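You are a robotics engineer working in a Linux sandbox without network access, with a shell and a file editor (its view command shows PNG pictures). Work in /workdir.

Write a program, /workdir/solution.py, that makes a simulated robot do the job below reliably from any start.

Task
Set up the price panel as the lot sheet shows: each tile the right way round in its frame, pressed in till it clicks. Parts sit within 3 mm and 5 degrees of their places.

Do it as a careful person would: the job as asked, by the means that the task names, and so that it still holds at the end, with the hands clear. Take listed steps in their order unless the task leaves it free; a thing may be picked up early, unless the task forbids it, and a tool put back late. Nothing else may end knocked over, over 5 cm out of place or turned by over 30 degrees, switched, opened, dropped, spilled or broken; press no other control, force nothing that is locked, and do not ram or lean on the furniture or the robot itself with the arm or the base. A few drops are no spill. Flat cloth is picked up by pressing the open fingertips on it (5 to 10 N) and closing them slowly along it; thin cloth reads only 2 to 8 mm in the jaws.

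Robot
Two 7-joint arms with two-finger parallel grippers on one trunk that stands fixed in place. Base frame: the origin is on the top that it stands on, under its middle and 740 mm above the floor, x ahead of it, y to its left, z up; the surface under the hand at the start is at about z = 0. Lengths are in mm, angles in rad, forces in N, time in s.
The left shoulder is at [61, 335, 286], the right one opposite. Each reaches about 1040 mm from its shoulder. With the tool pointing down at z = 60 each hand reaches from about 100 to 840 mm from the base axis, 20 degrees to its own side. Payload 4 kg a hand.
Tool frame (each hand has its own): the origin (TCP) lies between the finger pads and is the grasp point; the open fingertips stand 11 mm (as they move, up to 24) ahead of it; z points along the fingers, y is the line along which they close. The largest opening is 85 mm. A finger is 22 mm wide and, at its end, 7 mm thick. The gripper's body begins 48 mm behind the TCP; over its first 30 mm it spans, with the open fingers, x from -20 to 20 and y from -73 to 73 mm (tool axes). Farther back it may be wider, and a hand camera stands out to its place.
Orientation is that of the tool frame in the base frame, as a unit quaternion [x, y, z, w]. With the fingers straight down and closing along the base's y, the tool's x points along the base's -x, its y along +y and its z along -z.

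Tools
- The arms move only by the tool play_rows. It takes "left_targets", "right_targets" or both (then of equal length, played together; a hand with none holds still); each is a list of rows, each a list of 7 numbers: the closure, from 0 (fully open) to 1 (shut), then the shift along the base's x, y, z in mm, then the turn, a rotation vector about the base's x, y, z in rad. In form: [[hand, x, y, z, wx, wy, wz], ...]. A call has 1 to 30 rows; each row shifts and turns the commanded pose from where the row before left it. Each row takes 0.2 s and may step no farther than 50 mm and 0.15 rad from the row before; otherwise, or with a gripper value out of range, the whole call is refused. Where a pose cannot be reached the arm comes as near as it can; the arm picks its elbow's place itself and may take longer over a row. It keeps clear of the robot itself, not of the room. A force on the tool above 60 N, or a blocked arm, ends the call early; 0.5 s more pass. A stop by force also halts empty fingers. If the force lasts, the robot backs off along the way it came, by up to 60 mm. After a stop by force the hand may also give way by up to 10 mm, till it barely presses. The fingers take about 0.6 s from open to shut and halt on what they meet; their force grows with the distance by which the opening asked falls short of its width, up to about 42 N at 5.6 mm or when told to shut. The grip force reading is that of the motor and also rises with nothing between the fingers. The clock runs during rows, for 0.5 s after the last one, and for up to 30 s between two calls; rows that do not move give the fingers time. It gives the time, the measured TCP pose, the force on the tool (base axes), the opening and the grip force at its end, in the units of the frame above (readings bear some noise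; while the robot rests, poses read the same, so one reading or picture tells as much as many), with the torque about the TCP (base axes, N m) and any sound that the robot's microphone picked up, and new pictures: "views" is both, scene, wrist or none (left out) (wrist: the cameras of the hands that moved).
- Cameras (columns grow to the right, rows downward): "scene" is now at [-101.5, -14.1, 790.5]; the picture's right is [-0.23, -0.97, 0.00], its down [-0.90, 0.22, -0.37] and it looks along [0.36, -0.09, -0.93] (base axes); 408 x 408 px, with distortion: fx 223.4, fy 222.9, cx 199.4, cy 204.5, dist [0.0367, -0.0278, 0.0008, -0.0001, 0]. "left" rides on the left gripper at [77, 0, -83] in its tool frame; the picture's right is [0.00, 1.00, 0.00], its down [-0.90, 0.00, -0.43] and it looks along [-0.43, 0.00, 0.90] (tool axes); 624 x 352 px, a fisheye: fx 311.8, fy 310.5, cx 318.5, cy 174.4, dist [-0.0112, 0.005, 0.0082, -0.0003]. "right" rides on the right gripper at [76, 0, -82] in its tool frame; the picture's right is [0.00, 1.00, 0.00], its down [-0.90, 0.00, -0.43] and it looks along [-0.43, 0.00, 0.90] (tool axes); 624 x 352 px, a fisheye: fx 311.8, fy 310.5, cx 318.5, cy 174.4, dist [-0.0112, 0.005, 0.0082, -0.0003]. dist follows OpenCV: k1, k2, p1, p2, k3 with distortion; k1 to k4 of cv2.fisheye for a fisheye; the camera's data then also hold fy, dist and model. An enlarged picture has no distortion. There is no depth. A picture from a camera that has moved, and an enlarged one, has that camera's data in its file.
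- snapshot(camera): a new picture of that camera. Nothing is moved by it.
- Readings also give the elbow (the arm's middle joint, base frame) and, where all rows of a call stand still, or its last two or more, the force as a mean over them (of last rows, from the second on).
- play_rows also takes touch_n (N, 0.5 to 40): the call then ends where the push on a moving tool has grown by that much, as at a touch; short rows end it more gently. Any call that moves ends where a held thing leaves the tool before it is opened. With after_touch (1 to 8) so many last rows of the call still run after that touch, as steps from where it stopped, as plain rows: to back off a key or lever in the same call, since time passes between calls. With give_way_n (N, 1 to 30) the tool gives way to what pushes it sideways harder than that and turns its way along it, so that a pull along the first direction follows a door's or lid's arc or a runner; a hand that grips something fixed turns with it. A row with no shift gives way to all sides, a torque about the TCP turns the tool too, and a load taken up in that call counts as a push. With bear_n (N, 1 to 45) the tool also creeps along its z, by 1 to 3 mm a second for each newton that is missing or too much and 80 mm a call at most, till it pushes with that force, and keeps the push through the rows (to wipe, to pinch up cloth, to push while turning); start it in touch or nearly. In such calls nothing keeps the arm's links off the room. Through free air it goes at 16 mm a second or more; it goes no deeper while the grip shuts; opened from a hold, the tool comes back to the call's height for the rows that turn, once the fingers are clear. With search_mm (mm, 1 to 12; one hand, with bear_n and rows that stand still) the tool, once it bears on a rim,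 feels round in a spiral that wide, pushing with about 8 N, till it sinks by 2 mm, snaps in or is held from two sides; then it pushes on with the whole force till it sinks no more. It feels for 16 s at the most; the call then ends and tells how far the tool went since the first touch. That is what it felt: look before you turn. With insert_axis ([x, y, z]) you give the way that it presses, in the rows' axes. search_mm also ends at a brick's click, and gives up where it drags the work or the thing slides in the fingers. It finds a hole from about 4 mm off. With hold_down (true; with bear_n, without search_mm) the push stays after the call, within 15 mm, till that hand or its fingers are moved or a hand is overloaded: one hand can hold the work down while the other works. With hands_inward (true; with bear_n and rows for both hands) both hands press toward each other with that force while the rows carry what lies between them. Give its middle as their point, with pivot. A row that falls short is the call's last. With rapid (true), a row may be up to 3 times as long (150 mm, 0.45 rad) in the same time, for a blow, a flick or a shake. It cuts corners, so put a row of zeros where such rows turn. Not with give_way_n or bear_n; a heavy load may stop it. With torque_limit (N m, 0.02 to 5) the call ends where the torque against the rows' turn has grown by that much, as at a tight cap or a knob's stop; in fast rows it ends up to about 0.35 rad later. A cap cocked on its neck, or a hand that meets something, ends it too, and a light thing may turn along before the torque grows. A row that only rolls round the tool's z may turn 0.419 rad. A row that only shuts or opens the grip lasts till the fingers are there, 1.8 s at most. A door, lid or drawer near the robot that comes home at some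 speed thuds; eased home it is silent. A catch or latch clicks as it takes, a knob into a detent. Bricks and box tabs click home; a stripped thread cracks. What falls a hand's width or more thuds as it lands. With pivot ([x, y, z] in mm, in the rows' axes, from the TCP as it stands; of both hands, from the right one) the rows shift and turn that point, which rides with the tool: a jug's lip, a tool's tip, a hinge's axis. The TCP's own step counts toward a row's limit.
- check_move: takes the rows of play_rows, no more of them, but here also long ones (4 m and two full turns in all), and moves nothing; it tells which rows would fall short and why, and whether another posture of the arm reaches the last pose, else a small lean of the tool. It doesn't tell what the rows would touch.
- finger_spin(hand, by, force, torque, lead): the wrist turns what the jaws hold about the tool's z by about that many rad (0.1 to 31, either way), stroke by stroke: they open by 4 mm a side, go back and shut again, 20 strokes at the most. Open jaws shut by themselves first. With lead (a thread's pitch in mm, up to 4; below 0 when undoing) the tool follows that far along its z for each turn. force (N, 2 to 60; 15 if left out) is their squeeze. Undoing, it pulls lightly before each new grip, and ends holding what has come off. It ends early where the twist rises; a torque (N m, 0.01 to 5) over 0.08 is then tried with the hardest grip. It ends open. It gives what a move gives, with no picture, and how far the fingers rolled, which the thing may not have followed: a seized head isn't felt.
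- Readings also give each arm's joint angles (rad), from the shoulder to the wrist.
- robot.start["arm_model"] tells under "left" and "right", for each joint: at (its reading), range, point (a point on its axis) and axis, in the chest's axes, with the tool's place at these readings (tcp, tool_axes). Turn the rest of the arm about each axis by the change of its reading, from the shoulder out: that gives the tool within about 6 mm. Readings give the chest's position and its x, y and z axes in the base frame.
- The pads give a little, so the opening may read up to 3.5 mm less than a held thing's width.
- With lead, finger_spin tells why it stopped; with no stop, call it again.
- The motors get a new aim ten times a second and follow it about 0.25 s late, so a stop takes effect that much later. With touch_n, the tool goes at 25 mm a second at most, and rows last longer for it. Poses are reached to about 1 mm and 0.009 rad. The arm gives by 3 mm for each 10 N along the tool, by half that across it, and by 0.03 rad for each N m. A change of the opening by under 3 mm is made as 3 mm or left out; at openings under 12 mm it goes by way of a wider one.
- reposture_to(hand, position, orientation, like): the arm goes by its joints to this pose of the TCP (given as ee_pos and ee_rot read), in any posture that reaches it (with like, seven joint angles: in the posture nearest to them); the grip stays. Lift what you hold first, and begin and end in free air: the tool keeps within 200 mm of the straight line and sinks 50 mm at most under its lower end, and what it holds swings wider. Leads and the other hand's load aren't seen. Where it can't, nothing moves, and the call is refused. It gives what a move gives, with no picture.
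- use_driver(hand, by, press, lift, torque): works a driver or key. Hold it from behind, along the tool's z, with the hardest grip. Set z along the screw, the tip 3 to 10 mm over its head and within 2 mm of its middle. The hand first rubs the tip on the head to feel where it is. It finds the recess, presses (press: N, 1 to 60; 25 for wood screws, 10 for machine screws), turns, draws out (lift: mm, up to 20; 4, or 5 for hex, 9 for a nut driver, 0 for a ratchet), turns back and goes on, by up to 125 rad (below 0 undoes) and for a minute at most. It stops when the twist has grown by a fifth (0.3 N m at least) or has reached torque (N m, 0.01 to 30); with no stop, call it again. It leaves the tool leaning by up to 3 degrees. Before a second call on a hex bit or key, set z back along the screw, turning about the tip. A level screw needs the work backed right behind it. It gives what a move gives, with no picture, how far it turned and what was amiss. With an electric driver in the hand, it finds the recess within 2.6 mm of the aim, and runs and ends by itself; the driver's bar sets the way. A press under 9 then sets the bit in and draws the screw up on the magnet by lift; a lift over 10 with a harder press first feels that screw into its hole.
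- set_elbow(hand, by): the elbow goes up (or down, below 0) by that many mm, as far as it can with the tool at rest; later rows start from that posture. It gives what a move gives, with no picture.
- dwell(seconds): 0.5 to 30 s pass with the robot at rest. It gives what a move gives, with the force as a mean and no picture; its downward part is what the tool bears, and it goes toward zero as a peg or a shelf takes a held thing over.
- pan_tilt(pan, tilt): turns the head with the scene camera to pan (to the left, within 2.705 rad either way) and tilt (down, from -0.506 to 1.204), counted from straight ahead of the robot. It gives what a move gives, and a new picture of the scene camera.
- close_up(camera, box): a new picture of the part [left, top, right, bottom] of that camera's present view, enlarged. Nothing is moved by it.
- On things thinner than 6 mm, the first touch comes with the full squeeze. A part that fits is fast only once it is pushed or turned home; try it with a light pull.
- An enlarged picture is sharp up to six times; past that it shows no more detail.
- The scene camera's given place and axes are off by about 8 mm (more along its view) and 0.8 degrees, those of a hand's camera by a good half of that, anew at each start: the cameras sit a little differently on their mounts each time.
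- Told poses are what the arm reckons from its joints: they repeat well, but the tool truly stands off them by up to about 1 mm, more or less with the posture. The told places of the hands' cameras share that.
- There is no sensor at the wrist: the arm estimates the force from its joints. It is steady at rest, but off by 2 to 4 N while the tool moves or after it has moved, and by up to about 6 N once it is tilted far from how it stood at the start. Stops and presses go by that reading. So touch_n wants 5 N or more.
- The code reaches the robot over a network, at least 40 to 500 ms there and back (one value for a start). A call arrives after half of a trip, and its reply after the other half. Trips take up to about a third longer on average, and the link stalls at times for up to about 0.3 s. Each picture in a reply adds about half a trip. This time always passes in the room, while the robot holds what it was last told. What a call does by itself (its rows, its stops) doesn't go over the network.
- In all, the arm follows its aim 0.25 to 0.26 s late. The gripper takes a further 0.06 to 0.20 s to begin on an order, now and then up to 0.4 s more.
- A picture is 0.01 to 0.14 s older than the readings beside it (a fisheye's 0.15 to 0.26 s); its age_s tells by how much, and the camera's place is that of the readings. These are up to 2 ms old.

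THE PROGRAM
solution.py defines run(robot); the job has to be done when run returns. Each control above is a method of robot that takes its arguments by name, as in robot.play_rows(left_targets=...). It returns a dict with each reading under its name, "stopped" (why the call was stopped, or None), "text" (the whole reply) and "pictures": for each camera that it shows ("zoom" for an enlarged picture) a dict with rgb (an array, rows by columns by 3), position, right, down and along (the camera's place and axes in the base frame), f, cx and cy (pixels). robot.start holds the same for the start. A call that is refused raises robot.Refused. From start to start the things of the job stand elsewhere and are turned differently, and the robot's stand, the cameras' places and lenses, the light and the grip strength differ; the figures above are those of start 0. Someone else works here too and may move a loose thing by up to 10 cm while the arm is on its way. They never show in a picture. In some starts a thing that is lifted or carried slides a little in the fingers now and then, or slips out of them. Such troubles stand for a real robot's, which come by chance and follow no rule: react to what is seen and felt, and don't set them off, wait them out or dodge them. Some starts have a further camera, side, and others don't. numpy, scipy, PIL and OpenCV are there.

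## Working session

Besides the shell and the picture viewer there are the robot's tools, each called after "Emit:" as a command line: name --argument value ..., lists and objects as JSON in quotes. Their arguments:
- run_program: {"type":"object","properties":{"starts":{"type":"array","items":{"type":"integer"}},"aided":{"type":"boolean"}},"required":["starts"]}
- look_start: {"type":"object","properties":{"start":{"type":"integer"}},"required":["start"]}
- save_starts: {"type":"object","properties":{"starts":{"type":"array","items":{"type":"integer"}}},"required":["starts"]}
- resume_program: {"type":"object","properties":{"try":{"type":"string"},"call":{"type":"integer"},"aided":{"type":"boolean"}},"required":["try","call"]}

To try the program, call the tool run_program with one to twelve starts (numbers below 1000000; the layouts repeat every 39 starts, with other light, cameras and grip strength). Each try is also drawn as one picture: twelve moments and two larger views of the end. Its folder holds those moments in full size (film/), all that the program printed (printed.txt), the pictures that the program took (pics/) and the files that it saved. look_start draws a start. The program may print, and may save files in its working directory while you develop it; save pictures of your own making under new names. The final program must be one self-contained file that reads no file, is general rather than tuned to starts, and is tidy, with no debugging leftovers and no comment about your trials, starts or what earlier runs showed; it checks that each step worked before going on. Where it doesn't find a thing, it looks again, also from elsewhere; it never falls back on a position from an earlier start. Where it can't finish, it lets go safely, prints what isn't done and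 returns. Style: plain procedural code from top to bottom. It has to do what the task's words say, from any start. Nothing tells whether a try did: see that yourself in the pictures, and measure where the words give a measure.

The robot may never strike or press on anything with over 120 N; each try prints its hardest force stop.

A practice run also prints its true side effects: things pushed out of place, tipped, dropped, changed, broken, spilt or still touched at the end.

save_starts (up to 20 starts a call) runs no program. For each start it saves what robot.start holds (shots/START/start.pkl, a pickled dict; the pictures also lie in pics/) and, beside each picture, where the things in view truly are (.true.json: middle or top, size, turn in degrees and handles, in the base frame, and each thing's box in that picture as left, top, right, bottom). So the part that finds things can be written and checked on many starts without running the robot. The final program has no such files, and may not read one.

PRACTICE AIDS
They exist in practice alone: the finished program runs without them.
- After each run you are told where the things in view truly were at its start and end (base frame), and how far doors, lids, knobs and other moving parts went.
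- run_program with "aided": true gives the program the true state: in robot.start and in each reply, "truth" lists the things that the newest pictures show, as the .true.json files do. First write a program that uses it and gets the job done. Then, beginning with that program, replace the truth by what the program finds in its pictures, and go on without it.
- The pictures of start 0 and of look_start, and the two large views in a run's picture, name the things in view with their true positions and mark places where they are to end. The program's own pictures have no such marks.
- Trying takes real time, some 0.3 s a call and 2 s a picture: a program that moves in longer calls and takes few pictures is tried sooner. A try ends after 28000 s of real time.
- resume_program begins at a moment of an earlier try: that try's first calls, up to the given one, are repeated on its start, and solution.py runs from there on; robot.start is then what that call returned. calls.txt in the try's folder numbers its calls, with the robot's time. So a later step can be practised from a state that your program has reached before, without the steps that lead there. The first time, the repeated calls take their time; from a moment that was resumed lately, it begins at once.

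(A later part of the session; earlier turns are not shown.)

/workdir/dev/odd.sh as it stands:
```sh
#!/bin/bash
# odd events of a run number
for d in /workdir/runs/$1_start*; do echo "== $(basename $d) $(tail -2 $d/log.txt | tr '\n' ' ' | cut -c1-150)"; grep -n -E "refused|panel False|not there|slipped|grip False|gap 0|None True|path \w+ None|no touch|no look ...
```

Emit:
run_program --starts '[27,33,34,35,36,37,38,10,19,0]' --aided true

```text
start 27: the program ran to its end; ended at 616 s after 357 calls; force stops 0; side effects: none; picture: runs/017_start27/film.png
truly, at the start (base frame, mm): price panel middle [248.0, 13.0, 6.0], turned -129.0 degrees; hake tile middle [392.0, 241.0, 6.0], turned -137.0 degrees; grade tile middle [149.0, -241.0, 6.0], turned -159.0 degrees; northern zone tile middle [653.0, 409.0, 6.0], turned 133.0 degrees; wild caught tile middle [523.0, -21.0, 6.0], turned 146.0 degrees; line caught tile middle [584.0, 155.0, 6.0], turned -139.0 degrees; fresh tile middle [455.0, 182.0, 6.0], turned -107.0 degrees; number one tile middle [9.0, -137.0, 6.0], turned -9.0 degrees; number two tile middle [-133.0, -269.0, 6.0], turned -139.0 degrees; number nine tile middle [56.0, 92.0, 6.0], turned -101.0 degrees; number five tile middle [-69.0, 137.0, 6.0], turned -99.0 degrees; unit tile middle [121.0, -160.0, 6.0], turned -100.0 degrees; central zone tile middle [449.0, 414.0, 6.0], turned -137.0 degrees; lot sheet middle [381.0, -286.0, 133.0], turned -130.0 degrees; sea bass tile middle [329.0, 294.0, 6.0], turned -135.0 degrees
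truly, at the end (base frame, mm): price panel middle [249.0, 14.0, 6.0], turned -129.0 degrees; hake tile middle [320.0, -6.0, 14.0], turned -129.0 degrees; grade tile middle [246.0, -97.0, 14.0], turned -129.0 degrees; northern zone tile middle [302.0, 46.0, 14.0], turned -129.0 degrees; wild caught tile middle [228.0, -45.0, 14.0], turned -129.0 degrees; line caught tile middle [269.0, 73.0, 14.0], turned -129.0 degrees; fresh tile middle [196.0, -18.0, 14.0], turned -129.0 degrees; number one tile middle [250.0, 136.0, 14.0], turned -129.0 degrees; number two tile middle [226.0, 107.0, 14.0], turned -129.0 degrees; number nine tile middle [193.0, 66.0, 14.0], turned -129.0 degrees; number five tile middle [169.0, 37.0, 14.0], turned -129.0 degrees; unit tile middle [137.0, -4.0, 14.0], turned -129.0 degrees; number seven tile middle [-42.0, -85.0, 6.0], turned -133.0 degrees; lot sheet middle [381.0, -286.0, 133.0], turned -130.0 degrees; sea bass tile middle [329.0, 294.0, 6.0], turned -135.0 degrees; number three tile middle [-39.0, -202.0, 6.0], turned -136.0 degrees
All tiles are pressed into their frames.

start 33: the program ran to its end; ended at 606 s after 373 calls; force stops 0; side effects: none; picture: runs/017_start33/film.png
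truly, at the start (base frame, mm): price panel middle [298.0, -49.0, 6.0], turned -84.0 degrees; hake tile middle [284.0, 200.0, 6.0], turned -89.0 degrees; grade tile middle [458.0, -355.0, 6.0], turned 121.0 degrees; northern zone tile middle [304.0, 371.0, 6.0], turned -115.0 degrees; wild caught tile middle [484.0, 202.0, 6.0], turned 163.0 degrees; line caught tile middle [481.0, 347.0, 6.0], turned -150.0 degrees; fresh tile middle [340.0, 207.0, 6.0], turned -96.0 degrees; number one tile middle [425.0, -274.0, 6.0], turned 166.0 degrees; number two tile middle [309.0, -308.0, 6.0], turned -65.0 degrees; number nine tile middle [299.0, -230.0, 6.0], turned -136.0 degrees; number five tile middle [139.0, -255.0, 6.0], turned 126.0 degrees; unit tile middle [479.0, -115.0, 6.0], turned -72.0 degrees; lot sheet middle [649.0, -83.0, 133.0], turned -86.0 degrees; central zone tile middle [225.0, 360.0, 6.0], turned -93.0 degrees; sea bass tile middle [225.0, 190.0, 6.0], turned -90.0 degrees; number seven tile middle [230.0, -340.0, 6.0], turned -88.0 degrees
truly, at the end (base frame, mm): price panel middle [299.0, -50.0, 6.0], turned -85.0 degrees; hake tile middle [364.0, -15.0, 14.0], turned -85.0 degrees; grade tile middle [375.0, -131.0, 14.0], turned -85.0 degrees; northern zone tile middle [315.0, 10.0, 14.0], turned -84.0 degrees; wild caught tile middle [325.0, -106.0, 14.0], turned -85.0 degrees; line caught tile middle [273.0, 6.0, 14.0], turned -85.0 degrees; fresh tile middle [284.0, -110.0, 14.0], turned -85.0 degrees; number one tile middle [215.0, 39.0, 14.0], turned -85.0 degrees; number two tile middle [218.0, 1.0, 14.0], turned -85.0 degrees; number nine tile middle [223.0, -51.0, 14.0], turned -85.0 degrees; number five tile middle [226.0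, -89.0, 14.0], turned -84.0 degrees; unit tile middle [231.0, -141.0, 14.0], turned -85.0 degrees; number seven tile middle [230.0, -340.0, 6.0], turned -88.0 degrees; sea bass tile middle [225.0, 190.0, 6.0], turned -90.0 degrees; lot sheet middle [649.0, -83.0, 133.0], turned -86.0 degrees; number three tile middle [315.0, -420.0, 6.0], turned -91.0 degrees
All tiles are pressed into their frames.

start 34: the program ran to its end; ended at 733 s after 380 calls; force stops 0; side effects: none; picture: runs/017_start34/film.png
truly, at the start (base frame, mm): price panel middle [325.0, -96.0, 6.0], turned -90.0 degrees; hake tile middle [303.0, 140.0, 6.0], turned -95.0 degrees; grade tile middle [451.0, -396.0, 6.0], turned 100.0 degrees; northern zone tile middle [149.0, 259.0, 6.0], turned 79.0 degrees; wild caught tile middle [461.0, 119.0, 6.0], turned -167.0 degrees; line caught tile middle [352.0, 389.0, 6.0], turned -176.0 degrees; fresh tile middle [372.0, 151.0, 6.0], turned -98.0 degrees; number one tile middle [369.0, -367.0, 6.0], turned 103.0 degrees; number two tile middle [91.0, -460.0, 6.0], turned 160.0 degrees; number nine tile middle [279.0, -322.0, 6.0], turned -144.0 degrees; number five tile middle [140.0, -200.0, 6.0], turned 96.0 degrees; unit tile middle [390.0, -303.0, 6.0], turned -166.0 degrees; lot sheet middle [617.0, -212.0, 133.0], turned -83.0 degrees; sea bass tile middle [225.0, 140.0, 6.0], turned -90.0 degrees; central zone tile middle [225.0, 310.0, 6.0], turned -93.0 degrees; number seven tile middle [230.0, -390.0, 6.0], turned -88.0 degrees
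truly, at the end (base frame, mm): price panel middle [326.0, -96.0, 6.0], turned -90.0 degrees; hake tile middle [394.0, -67.0, 14.0], turned -90.0 degrees; grade tile middle [393.0, -184.0, 14.0], turned -90.0 degrees; northern zone tile middle [347.0, -37.0, 14.0], turned -90.0 degrees; wild caught tile middle [347.0, -154.0, 14.0], turned -90.0 degrees; line caught tile middle [305.0, -37.0, 14.0], turned -90.0 degrees; fresh tile middle [305.0, -154.0, 14.0], turned -90.0 degrees; number one tile middle [250.0, 0.0, 14.0], turned -90.0 degrees; number two tile middle [250.0, -38.0, 14.0], turned -91.0 degrees; number nine tile middle [250.0, -90.0, 14.0], turned -90.0 degrees; number five tile middle [250.0, -128.0, 14.0], turned -90.0 degrees; unit tile middle [249.0, -180.0, 14.0], turned -91.0 degrees; lot sheet middle [617.0, -212.0, 133.0], turned -83.0 degrees; number seven tile middle [230.0, -390.0, 6.0], turned -88.0 degrees; sea bass tile middle [225.0, 140.0, 6.0], turned -90.0 degrees
All tiles are pressed into their frames.

start 35: the program ran to its end; ended at 723 s after 388 calls; force stops 0; side effects: none; picture: runs/017_start35/film.png
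truly, at the start (base frame, mm): price panel middle [356.0, -206.0, 6.0], turned -88.0 degrees; hake tile middle [315.0, 68.0, 6.0], turned -72.0 degrees; grade tile middle [386.0, -483.0, 6.0], turned -64.0 degrees; northern zone tile middle [314.0, 275.0, 6.0], turned -81.0 degrees; wild caught tile middle [471.0, -1.0, 6.0], turned 17.0 degrees; line caught tile middle [462.0, 231.0, 6.0], turned 170.0 degrees; fresh tile middle [423.0, 101.0, 6.0], turned -105.0 degrees; number one tile middle [259.0, -388.0, 6.0], turned -99.0 degrees; number two tile middle [152.0, -667.0, 6.0], turned -128.0 degrees; number nine tile middle [333.0, -408.0, 6.0], turned -5.0 degrees; number five tile middle [110.0, -245.0, 6.0], turned 179.0 degrees; unit tile middle [443.0, -384.0, 6.0], turned -162.0 degrees; sea bass tile middle [225.0, 40.0, 6.0], turned -90.0 degrees; central zone tile middle [225.0, 210.0, 6.0], turned -93.0 degrees; number three tile middle [315.0, -570.0, 6.0], turned -91.0 degrees; lot sheet middle [683.0, -168.0, 133.0], turned -79.0 degrees
truly, at the end (base frame, mm): price panel middle [358.0, -202.0, 6.0], turned -90.0 degrees; hake tile middle [426.0, -173.0, 14.0], turned -90.0 degrees; grade tile middle [425.0, -290.0, 14.0], turned -90.0 degrees; northern zone tile middle [379.0, -144.0, 14.0], turned -90.0 degrees; wild caught tile middle [379.0, -261.0, 14.0], turned -90.0 degrees; line caught tile middle [337.0, -143.0, 14.0], turned -90.0 degrees; fresh tile middle [337.0, -260.0, 14.0], turned -90.0 degrees; number one tile middle [282.0, -106.0, 14.0], turned -90.0 degrees; number two tile middle [282.0, -144.0, 14.0], turned -90.0 degrees; number nine tile middle [282.0, -196.0, 14.0], turned -90.0 degrees; number five tile middle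 [282.0, -234.0, 14.0], turned -90.0 degrees; unit tile middle [281.0, -286.0, 14.0], turned -90.0 degrees; sea bass tile middle [225.0, 40.0, 6.0], turned -90.0 degrees; lot sheet middle [683.0, -168.0, 133.0], turned -79.0 degrees; number seven tile middle [230.0, -490.0, 6.0], turned -88.0 degrees
All tiles are pressed into their frames.

start 36: the program ran to its end; ended at 747 s after 387 calls; force stops 0; side effects: none; picture: runs/017_start36/film.png
truly, at the start (base frame, mm): price panel middle [301.0, -187.0, 6.0], turned -90.0 degrees; hake tile middle [289.0, 54.0, 6.0], turned -81.0 degrees; grade tile middle [477.0, -424.0, 6.0], turned -37.0 degrees; northern zone tile middle [299.0, 253.0, 6.0], turned -113.0 degrees; wild caught tile middle [536.0, 43.0, 6.0], turned -159.0 degrees; line caught tile middle [395.0, 168.0, 6.0], turned -97.0 degrees; fresh tile middle [348.0, 16.0, 6.0], turned -92.0 degrees; number one tile middle [309.0, -498.0, 6.0], turned -30.0 degrees; number two tile middle [138.0, -509.0, 6.0], turned -20.0 degrees; number nine tile middle [300.0, -374.0, 6.0], turned -48.0 degrees; number five tile middle [168.0, -427.0, 6.0], turned -57.0 degrees; unit tile middle [384.0, -419.0, 6.0], turned -117.0 degrees; lot sheet middle [655.0, -226.0, 133.0], turned -87.0 degrees; number three tile middle [315.0, -570.0, 6.0], turned -91.0 degrees; number seven tile middle [230.0, -490.0, 6.0], turned -88.0 degrees; sea bass tile middle [225.0, 40.0, 6.0], turned -90.0 degrees
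truly, at the end (base frame, mm): price panel middle [302.0, -188.0, 6.0], turned -90.0 degrees; hake tile middle [370.0, -159.0, 14.0], turned -90.0 degrees; grade tile middle [370.0, -276.0, 14.0], turned -90.0 degrees; northern zone tile middle [323.0, -130.0, 14.0], turned -90.0 degrees; wild caught tile middle [323.0, -247.0, 14.0], turned -90.0 degrees; line caught tile middle [281.0, -130.0, 14.0], turned -90.0 degrees; fresh tile middle [281.0, -247.0, 14.0], turned -90.0 degrees; number one tile middle [226.0, -92.0, 14.0], turned -90.0 degrees; number two tile middle [226.0, -130.0, 14.0], turned -90.0 degrees; number nine tile middle [226.0, -182.0, 14.0], turned -90.0 degrees; number five tile middle [226.0, -220.0, 14.0], turned -90.0 degrees; unit tile middle [226.0, -272.0, 14.0], turned -90.0 degrees; sea bass tile middle [225.0, 40.0, 6.0], turned -90.0 degrees; lot sheet middle [655.0, -226.0, 133.0], turned -87.0 degrees; number seven tile middle [230.0, -490.0, 6.0], turned -88.0 degrees
All tiles are pressed into their frames.

start 37: the program ran to its end; ended at 617 s after 357 calls; force stops 0; side effects: none; picture: runs/017_start37/film.png
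truly, at the start (base frame, mm): price panel middle [283.0, -185.0, 6.0], turned -5.0 degrees; hake tile middle [286.0, 105.0, 6.0], turned -86.0 degrees; grade tile middle [497.0, -415.0, 6.0], turned -31.0 degrees; northern zone tile middle [277.0, 294.0, 6.0], turned -90.0 degrees; wild caught tile middle [490.0, 80.0, 6.0], turned 31.0 degrees; line caught tile middle [530.0, 161.0, 6.0], turned 11.0 degrees; fresh tile middle [366.0, 56.0, 6.0], turned -60.0 degrees; number one tile middle [352.0, -453.0, 6.0], turned -106.0 degrees; number two tile middle [203.0, -536.0, 6.0], turned 68.0 degrees; number nine tile middle [299.0, -365.0, 6.0], turned -113.0 degrees; number five tile middle [229.0, -363.0, 6.0], turned -58.0 degrees; unit tile middle [480.0, -314.0, 6.0], turned -10.0 degrees; sea bass tile middle [225.0, 90.0, 6.0], turned -90.0 degrees; lot sheet middle [690.0, -151.0, 133.0], turned -94.0 degrees; central zone tile middle [225.0, 260.0, 6.0], turned -93.0 degrees; number three tile middle [315.0, -520.0, 6.0], turned -91.0 degrees
truly, at the end (base frame, mm): price panel middle [283.0, -186.0, 6.0], turned -5.0 degrees; hake tile middle [260.0, -116.0, 14.0], turned -4.0 degrees; grade tile middle [376.0, -126.0, 14.0], turned -5.0 degrees; northern zone tile middle [227.0, -161.0, 14.0], turned -4.0 degrees; wild caught tile middle [343.0, -170.0, 14.0], turned -5.0 degrees; line caught tile middle [223.0, -203.0, 14.0], turned -5.0 degrees; fresh tile middle [340.0, -212.0, 14.0], turned -5.0 degrees; number one tile middle [181.0, -254.0, 14.0], turned -5.0 degrees; number two tile middle [219.0, -258.0, 14.0], turned -5.0 degrees; number nine tile middle [271.0, -262.0, 14.0], turned -5.0 degrees; number five tile middle [309.0, -265.0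, 14.0], turned -5.0 degrees; unit tile middle [361.0, -269.0, 14.0], turned -5.0 degrees; sea bass tile middle [225.0, 90.0, 6.0], turned -90.0 degrees; number seven tile middle [230.0, -440.0, 6.0], turned -88.0 degrees; lot sheet middle [690.0, -151.0, 133.0], turned -94.0 degrees; number three tile middle [315.0, -520.0, 6.0], turned -91.0 degrees
All tiles are pressed into their frames.

start 38: the program ran to its end; ended at 530 s after 330 calls; force stops 0; side effects: none; picture: runs/017_start38/film.png
truly, at the start (base frame, mm): price panel middle [367.0, -174.0, 6.0], turned -93.0 degrees; hake tile middle [292.0, 107.0, 6.0], turned -90.0 degrees; grade tile middle [529.0, -394.0, 6.0], turned -60.0 degrees; northern zone tile middle [312.0, 293.0, 6.0], turned -69.0 degrees; wild caught tile middle [421.0, 30.0, 6.0], turned 179.0 degrees; line caught tile middle [446.0, 239.0, 6.0], turned 33.0 degrees; fresh tile middle [467.0, 106.0, 6.0], turned -14.0 degrees; number one tile middle [328.0, -382.0, 6.0], turned -176.0 degrees; number two tile middle [259.0, -621.0, 6.0], turned 135.0 degrees; number nine tile middle [173.0, -310.0, 6.0], turned -1.0 degrees; number five tile middle [238.0, -358.0, 6.0], turned 120.0 degrees; unit tile middle [437.0, -375.0, 6.0], turned -164.0 degrees; number three tile middle [315.0, -520.0, 6.0], turned -91.0 degrees; number seven tile middle [230.0, -440.0, 6.0], turned -88.0 degrees; lot sheet middle [678.0, -68.0, 133.0], turned -88.0 degrees; sea bass tile middle [225.0, 90.0, 6.0], turned -90.0 degrees
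truly, at the end (base frame, mm): price panel middle [368.0, -174.0, 6.0], turned -94.0 degrees; hake tile middle [437.0, -149.0, 14.0], turned -94.0 degrees; grade tile middle [430.0, -266.0, 14.0], turned -94.0 degrees; northern zone tile middle [392.0, -117.0, 14.0], turned -94.0 degrees; wild caught tile middle [385.0, -234.0, 14.0], turned -93.0 degrees; line caught tile middle [350.0, -114.0, 14.0], turned -93.0 degrees; fresh tile middle [343.0, -231.0, 14.0], turned -93.0 degrees; number one tile middle [298.0, -73.0, 14.0], turned -94.0 degrees; number two tile middle [295.0, -111.0, 14.0], turned -93.0 degrees; number nine tile middle [292.0, -163.0, 14.0], turned -94.0 degrees; number five tile middle [290.0, -201.0, 14.0], turned -93.0 degrees; unit tile middle [287.0, -253.0, 14.0], turned -94.0 degrees; sea bass tile middle [225.0, 90.0, 6.0], turned -90.0 degrees; lot sheet middle [678.0, -68.0, 133.0], turned -88.0 degrees; number seven tile middle [230.0, -440.0, 6.0], turned -88.0 degrees; number three tile middle [315.0, -520.0, 6.0], turned -91.0 degrees
All tiles are pressed into their frames.

start 10: the program ran to its end; ended at 665 s after 387 calls; force stops 0; side effects: none; picture: runs/017_start10/film.png
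truly, at the start (base frame, mm): price panel middle [400.0, 68.0, 6.0], turned -89.0 degrees; hake tile middle [723.0, 50.0, 6.0], turned 177.0 degrees; grade tile middle [179.0, -244.0, 6.0], turned 116.0 degrees; northern zone tile middle [982.0, 9.0, 6.0], turned -71.0 degrees; wild caught tile middle [632.0, -104.0, 6.0], turned -138.0 degrees; line caught tile middle [833.0, -146.0, 6.0], turned 47.0 degrees; fresh tile middle [605.0, -10.0, 6.0], turned 168.0 degrees; number one tile middle [173.0, -6.0, 6.0], turned 72.0 degrees; number two tile middle [183.0, 217.0, 6.0], turned 93.0 degrees; number nine tile middle [243.0, 25.0, 6.0], turned -177.0 degrees; number five tile middle [227.0, 152.0, 6.0], turned -174.0 degrees; unit tile middle [287.0, -114.0, 6.0], turned -23.0 degrees; lot sheet middle [518.0, -294.0, 133.0], turned 178.0 degrees; sea bass tile middle [690.0, 125.0, 6.0], turned -180.0 degrees; number seven tile middle [160.0, 120.0, 6.0], turned -178.0 degrees
truly, at the end (base frame, mm): price panel middle [401.0, 68.0, 6.0], turned -89.0 degrees; hake tile middle [469.0, 98.0, 14.0], turned -89.0 degrees; grade tile middle [471.0, -19.0, 14.0], turned -89.0 degrees; northern zone tile middle [421.0, 127.0, 14.0], turned -89.0 degrees; wild caught tile middle [424.0, 10.0, 14.0], turned -89.0 degrees; line caught tile middle [379.0, 126.0, 14.0], turned -89.0 degrees; fresh tile middle [382.0, 9.0, 14.0], turned -89.0 degrees; number one tile middle [324.0, 162.0, 14.0], turned -89.0 degrees; number two tile middle [324.0, 124.0, 14.0], turned -89.0 degrees; number nine tile middle [325.0, 72.0, 14.0], turned -89.0 degrees; number five tile middle [326.0, 34.0, 14.0], turned -89.0 degrees; unit tile middle [327.0, -18.0, 14.0], turned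 -89.0 degrees; number seven tile middle [160.0, 120.0, 6.0], turned -178.0 degrees; sea bass tile middle [690.0, 125.0, 6.0], turned -180.0 degrees; number three tile middle [80.0, 35.0, 6.0], turned 179.0 degrees; lot sheet middle [518.0, -294.0, 133.0], turned 178.0 degrees
All tiles are pressed into their frames.

start 19: the program ran to its end; ended at 641 s after 340 calls; force stops 0; side effects: none; picture: runs/017_start19/film.png
truly, at the start (base frame, mm): price panel middle [440.0, 25.0, 6.0], turned 180.0 degrees; hake tile middle [678.0, 43.0, 6.0], turned -180.0 degrees; grade tile middle [144.0, -76.0, 6.0], turned -168.0 degrees; northern zone tile middle [908.0, -12.0, 6.0], turned -72.0 degrees; wild caught tile middle [616.0, -90.0, 6.0], turned -108.0 degrees; line caught tile middle [786.0, -178.0, 6.0], turned 115.0 degrees; fresh tile middle [694.0, -47.0, 6.0], turned 63.0 degrees; number one tile middle [107.0, 125.0, 6.0], turned -2.0 degrees; number two tile middle [140.0, 40.0, 6.0], turned 145.0 degrees; number nine tile middle [227.0, 82.0, 6.0], turned 151.0 degrees; number five tile middle [325.0, 255.0, 6.0], turned 92.0 degrees; unit tile middle [234.0, 5.0, 6.0], turned -163.0 degrees; lot sheet middle [465.0, -318.0, 133.0], turned 175.0 degrees; sea bass tile middle [690.0, 125.0, 6.0], turned -180.0 degrees
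truly, at the end (base frame, mm): price panel middle [442.0, 27.0, 6.0], turned 179.0 degrees; hake tile middle [470.0, -42.0, 14.0], turned 180.0 degrees; grade tile middle [353.0, -41.0, 14.0], turned 179.0 degrees; northern zone tile middle [500.0, 5.0, 14.0], turned 179.0 degrees; wild caught tile middle [383.0, 6.0, 14.0], turned 180.0 degrees; line caught tile middle [500.0, 47.0, 14.0], turned 179.0 degrees; fresh tile middle [383.0, 48.0, 14.0], turned 179.0 degrees; number one tile middle [538.0, 102.0, 14.0], turned 179.0 degrees; number two tile middle [500.0, 102.0, 14.0], turned 179.0 degrees; number nine tile middle [448.0, 103.0, 14.0], turned 179.0 degrees; number five tile middle [410.0, 103.0, 14.0], turned -180.0 degrees; unit tile middle [358.0, 103.0, 14.0], turned 180.0 degrees; sea bass tile middle [690.0, 125.0, 6.0], turned -180.0 degrees; lot sheet middle [465.0, -318.0, 133.0], turned 175.0 degrees; number seven tile middle [160.0, 120.0, 6.0], turned -178.0 degrees; central zone tile middle [860.0, 125.0, 6.0], turned 177.0 degrees
All tiles are pressed into their frames.

start 0: the program ran to its end; ended at 668 s after 385 calls; force stops 0; side effects: none; picture: runs/017_start0/film.png
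truly, at the start (base frame, mm): price panel middle [297.0, -178.0, 6.0], turned -87.0 degrees; hake tile middle [245.0, 72.0, 6.0], turned -84.0 degrees; grade tile middle [477.0, -464.0, 6.0], turned -127.0 degrees; northern zone tile middle [298.0, 349.0, 6.0], turned -154.0 degrees; wild caught tile middle [413.0, 23.0, 6.0], turned 1.0 degrees; line caught tile middle [430.0, 120.0, 6.0], turned -142.0 degrees; fresh tile middle [321.0, 113.0, 6.0], turned -80.0 degrees; number one tile middle [287.0, -438.0, 6.0], turned -112.0 degrees; number two tile middle [134.0, -575.0, 6.0], turned 58.0 degrees; number nine tile middle [223.0, -361.0, 6.0], turned 33.0 degrees; number five tile middle [42.0, -220.0, 6.0], turned -21.0 degrees; unit tile middle [386.0, -385.0, 6.0], turned -77.0 degrees; lot sheet middle [621.0, -25.0, 133.0], turned -92.0 degrees; sea bass tile middle [175.0, 90.0, 6.0], turned -90.0 degrees; number three tile middle [265.0, -520.0, 6.0], turned -91.0 degrees; number seven tile middle [180.0, -440.0, 6.0], turned -88.0 degrees
truly, at the end (base frame, mm): price panel middle [297.0, -179.0, 6.0], turned -87.0 degrees; hake tile middle [364.0, -146.0, 14.0], turned -87.0 degrees; grade tile middle [369.0, -263.0, 14.0], turned -87.0 degrees; northern zone tile middle [315.0, -119.0, 14.0], turned -87.0 degrees; wild caught tile middle [321.0, -236.0, 14.0], turned -87.0 degrees; line caught tile middle [274.0, -121.0, 14.0], turned -87.0 degrees; fresh tile middle [279.0, -238.0, 14.0], turned -87.0 degrees; number one tile middle [217.0, -86.0, 14.0], turned -87.0 degrees; number two tile middle [219.0, -124.0, 14.0], turned -87.0 degrees; number nine tile middle [221.0, -176.0, 14.0], turned -87.0 degrees; number five tile middle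 [223.0, -214.0, 14.0], turned -87.0 degrees; unit tile middle [225.0, -266.0, 14.0], turned -87.0 degrees; sea bass tile middle [175.0, 90.0, 6.0], turned -90.0 degrees; lot sheet middle [621.0, -25.0, 133.0], turned -92.0 degrees; number seven tile middle [180.0, -440.0, 6.0], turned -88.0 degrees; number three tile middle [265.0, -520.0, 6.0], turned -91.0 degrees
All tiles are pressed into their frames.
```

```bash
cd /workdir && ls runs | tail -20 && dev/odd.sh 017 | head -100
```

```text
015_start15
015_start16
015_start17
015_start8
016_start21
016_start23
016_start24
016_start29
016_start30
016_start31
017_start0
017_start10
017_start19
017_start27
017_start33
017_start34
017_start35
017_start36
017_start37
017_start38
== 017_start0 All tiles are pressed into their frames. t 667.4 
57:[v16]  not there None
59:[v17]  found [ 544.9 -535.4   11. ] [-0.  0.  1.] ERR [-0.1, 0.6, 0.0] 0.8 tilt 0
63:     181.6 stopped (right hand): the held thing left the tool; the commanded pose is now the measured one []
64:EXTRA has slipped out of the fingers
67:[v19][v20]  found [ 412.5 -307.2   17.9] [ 0.01 -0.24  0.97] ERR [-0.5, -0.2, 0.4] 1.0 tilt 14
69:[v21][v22]  seen 0.99 off [-0.4 -1.9 -0.8] [ 0.  -0.1 -0.1] room 7.6 ERR [-0.9, -2.1, -0.4] 0.9 tilt 14
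== 017_start10 All tiles are pressed into their frames. t 664.3 
46:  grip True gap 0.0 at [ 0.1 -0.1 -0.6]
48:[v16]  found [ 557. -121.   11.] [0. 0. 1.] ERR [0.0, -1.0, 0.0] 0.4 tilt 0
139:  drag (18.927433632029658, 'left', array([-68.51104657,  14.36093653,   0.        ]))
141:[v47]  found [917.2  22.1  11. ] [0. 0. 1.] ERR [-0.8, -0.9, -0.0] -0.1 tilt 0
143:  drag (15.73429905361205, 'left', array([-68.48745356,  14.4730337 ,   0.        ]))
145:[v48]  found [852.8  35.7  11. ] [ 0. -0.  1.] ERR [-1.2, -0.3, -0.0] -0.8 tilt 0
== 017_start19 All tiles are pressed into their frames. t 639.9 
120:  drag (12.231175976885105, 'right', array([-69.95311644,   2.56154262,   0.        ]))
122:[v40]  found [845.5  -9.   11. ] [-0.  0.  1.] ERR [0.5, 1.0, -0.0] -0.0 tilt 0
== 017_start27 All tiles are pressed into their frames. t 615.3 
6:    refused right [ 0.1  -0.    0.11  0.4  -0.    1.5   0.78] [-0.07 -0.33 -0.27  1.09 -0.52  0.77  1.76] it found no way there; nothing moved
== 017_start33 All tiles are pressed into their frames. t 606.1 
98:[v30][v31]  held 500/1 [ 0.84 -0.41 -1.87] [ 0.  0. -0.] ERR [1.8, -0.6, 0.6] 0.3 tilt 1
124:     480.3 stopped (right hand): the held thing left the tool; the commanded pose is now the measured one []
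125:    off posture right [ 0.62  0.59 -0.22  2.09 -0.21  0.33  1.07] [ 1.08  0.92 -0.04  1.27 -0.02  0.7   0.21]
126:FAO 27 has slipped out of the fingers
129:[v39]  found [342.2 294.6  11. ] [-0. -0.  1.] ERR [0.2, 0.6, -0.0] 0.2 tilt 0
== 017_start34 All tiles are pressed into their frames. t 732.3 
98:     444.6 stopped (left hand): the held thing left the tool; the commanded pose is now the measured one []
99:ANZUELO has slipped out of the fingers
102:[v32][v33]  found [326.8  -3.6  21.3] [-0.01 -0.01  1.  ] ERR [-1.2, 0.4, -1.2] -0.3 tilt 0
107:[v36][v37]  held 500/1 [0.44 1.09 0.02] [ 0. -0.  0.] ERR [0.4, -2.0, 1.5] -0.2 tilt 1
124:[v42][v43]  held 500/1 [ 0.61  1.24 -0.9 ] [-0.01  0.09 -0.  ] ERR [0.2, -2.6, 1.2] -0.3 tilt 5
== 017_start35 All tiles are pressed into their frames. t 722.4 
114:  push: top 21.6 F [-6.2, 13.6, 50.3]
116:[v43][v44]  found [ 278.7 -110.    22.9] [0.   0.03 1.  ] ERR [-0.3, 2.0, 0.4] 0.1 tilt 0
120:[v47][v48]  held 498/1 [-0.23 -1.98  0.25] [-0.   -0.01  0.  ] ERR [-1.7, 1.4, 1.0] 0.3 tilt 1
== 017_start36 All tiles are pressed into their frames. t 746.4 
57:[v18][v19]  likeness EXTRA EXTRA 0.83
58:  not there None
60:[v20]  found [ 477.2 -423.5   11. ] [-0.  0.  1.] ERR [0.2, 0.5, -0.0] -0.3 tilt 0
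== 017_start37 All tiles are pressed into their frames. t 616.7 
55:[v21][v22]  held 499/1 [ 0.06 -1.1   1.43] [ 0.   -0.01  0.  ] ERR [0.3, -0.7, 0.9] 0.1 tilt 1
88:  grip False gap 44.0 at [-0.6  0.5  6.4]
90:[v33]  found [301.2  49.2  11. ] [ 0. -0.  1.] ERR [-0.8, -0.8, -0.0] -0.2 tilt 0
== 017_start38 All tiles are pressed into their frames. t 529.6 
1:[v1]    off posture right [0.   0.   0.   0.4  0.   1.5  2.42] [-0.52  0.01 -0.56  0.39  0.03  1.5   2.41]
```

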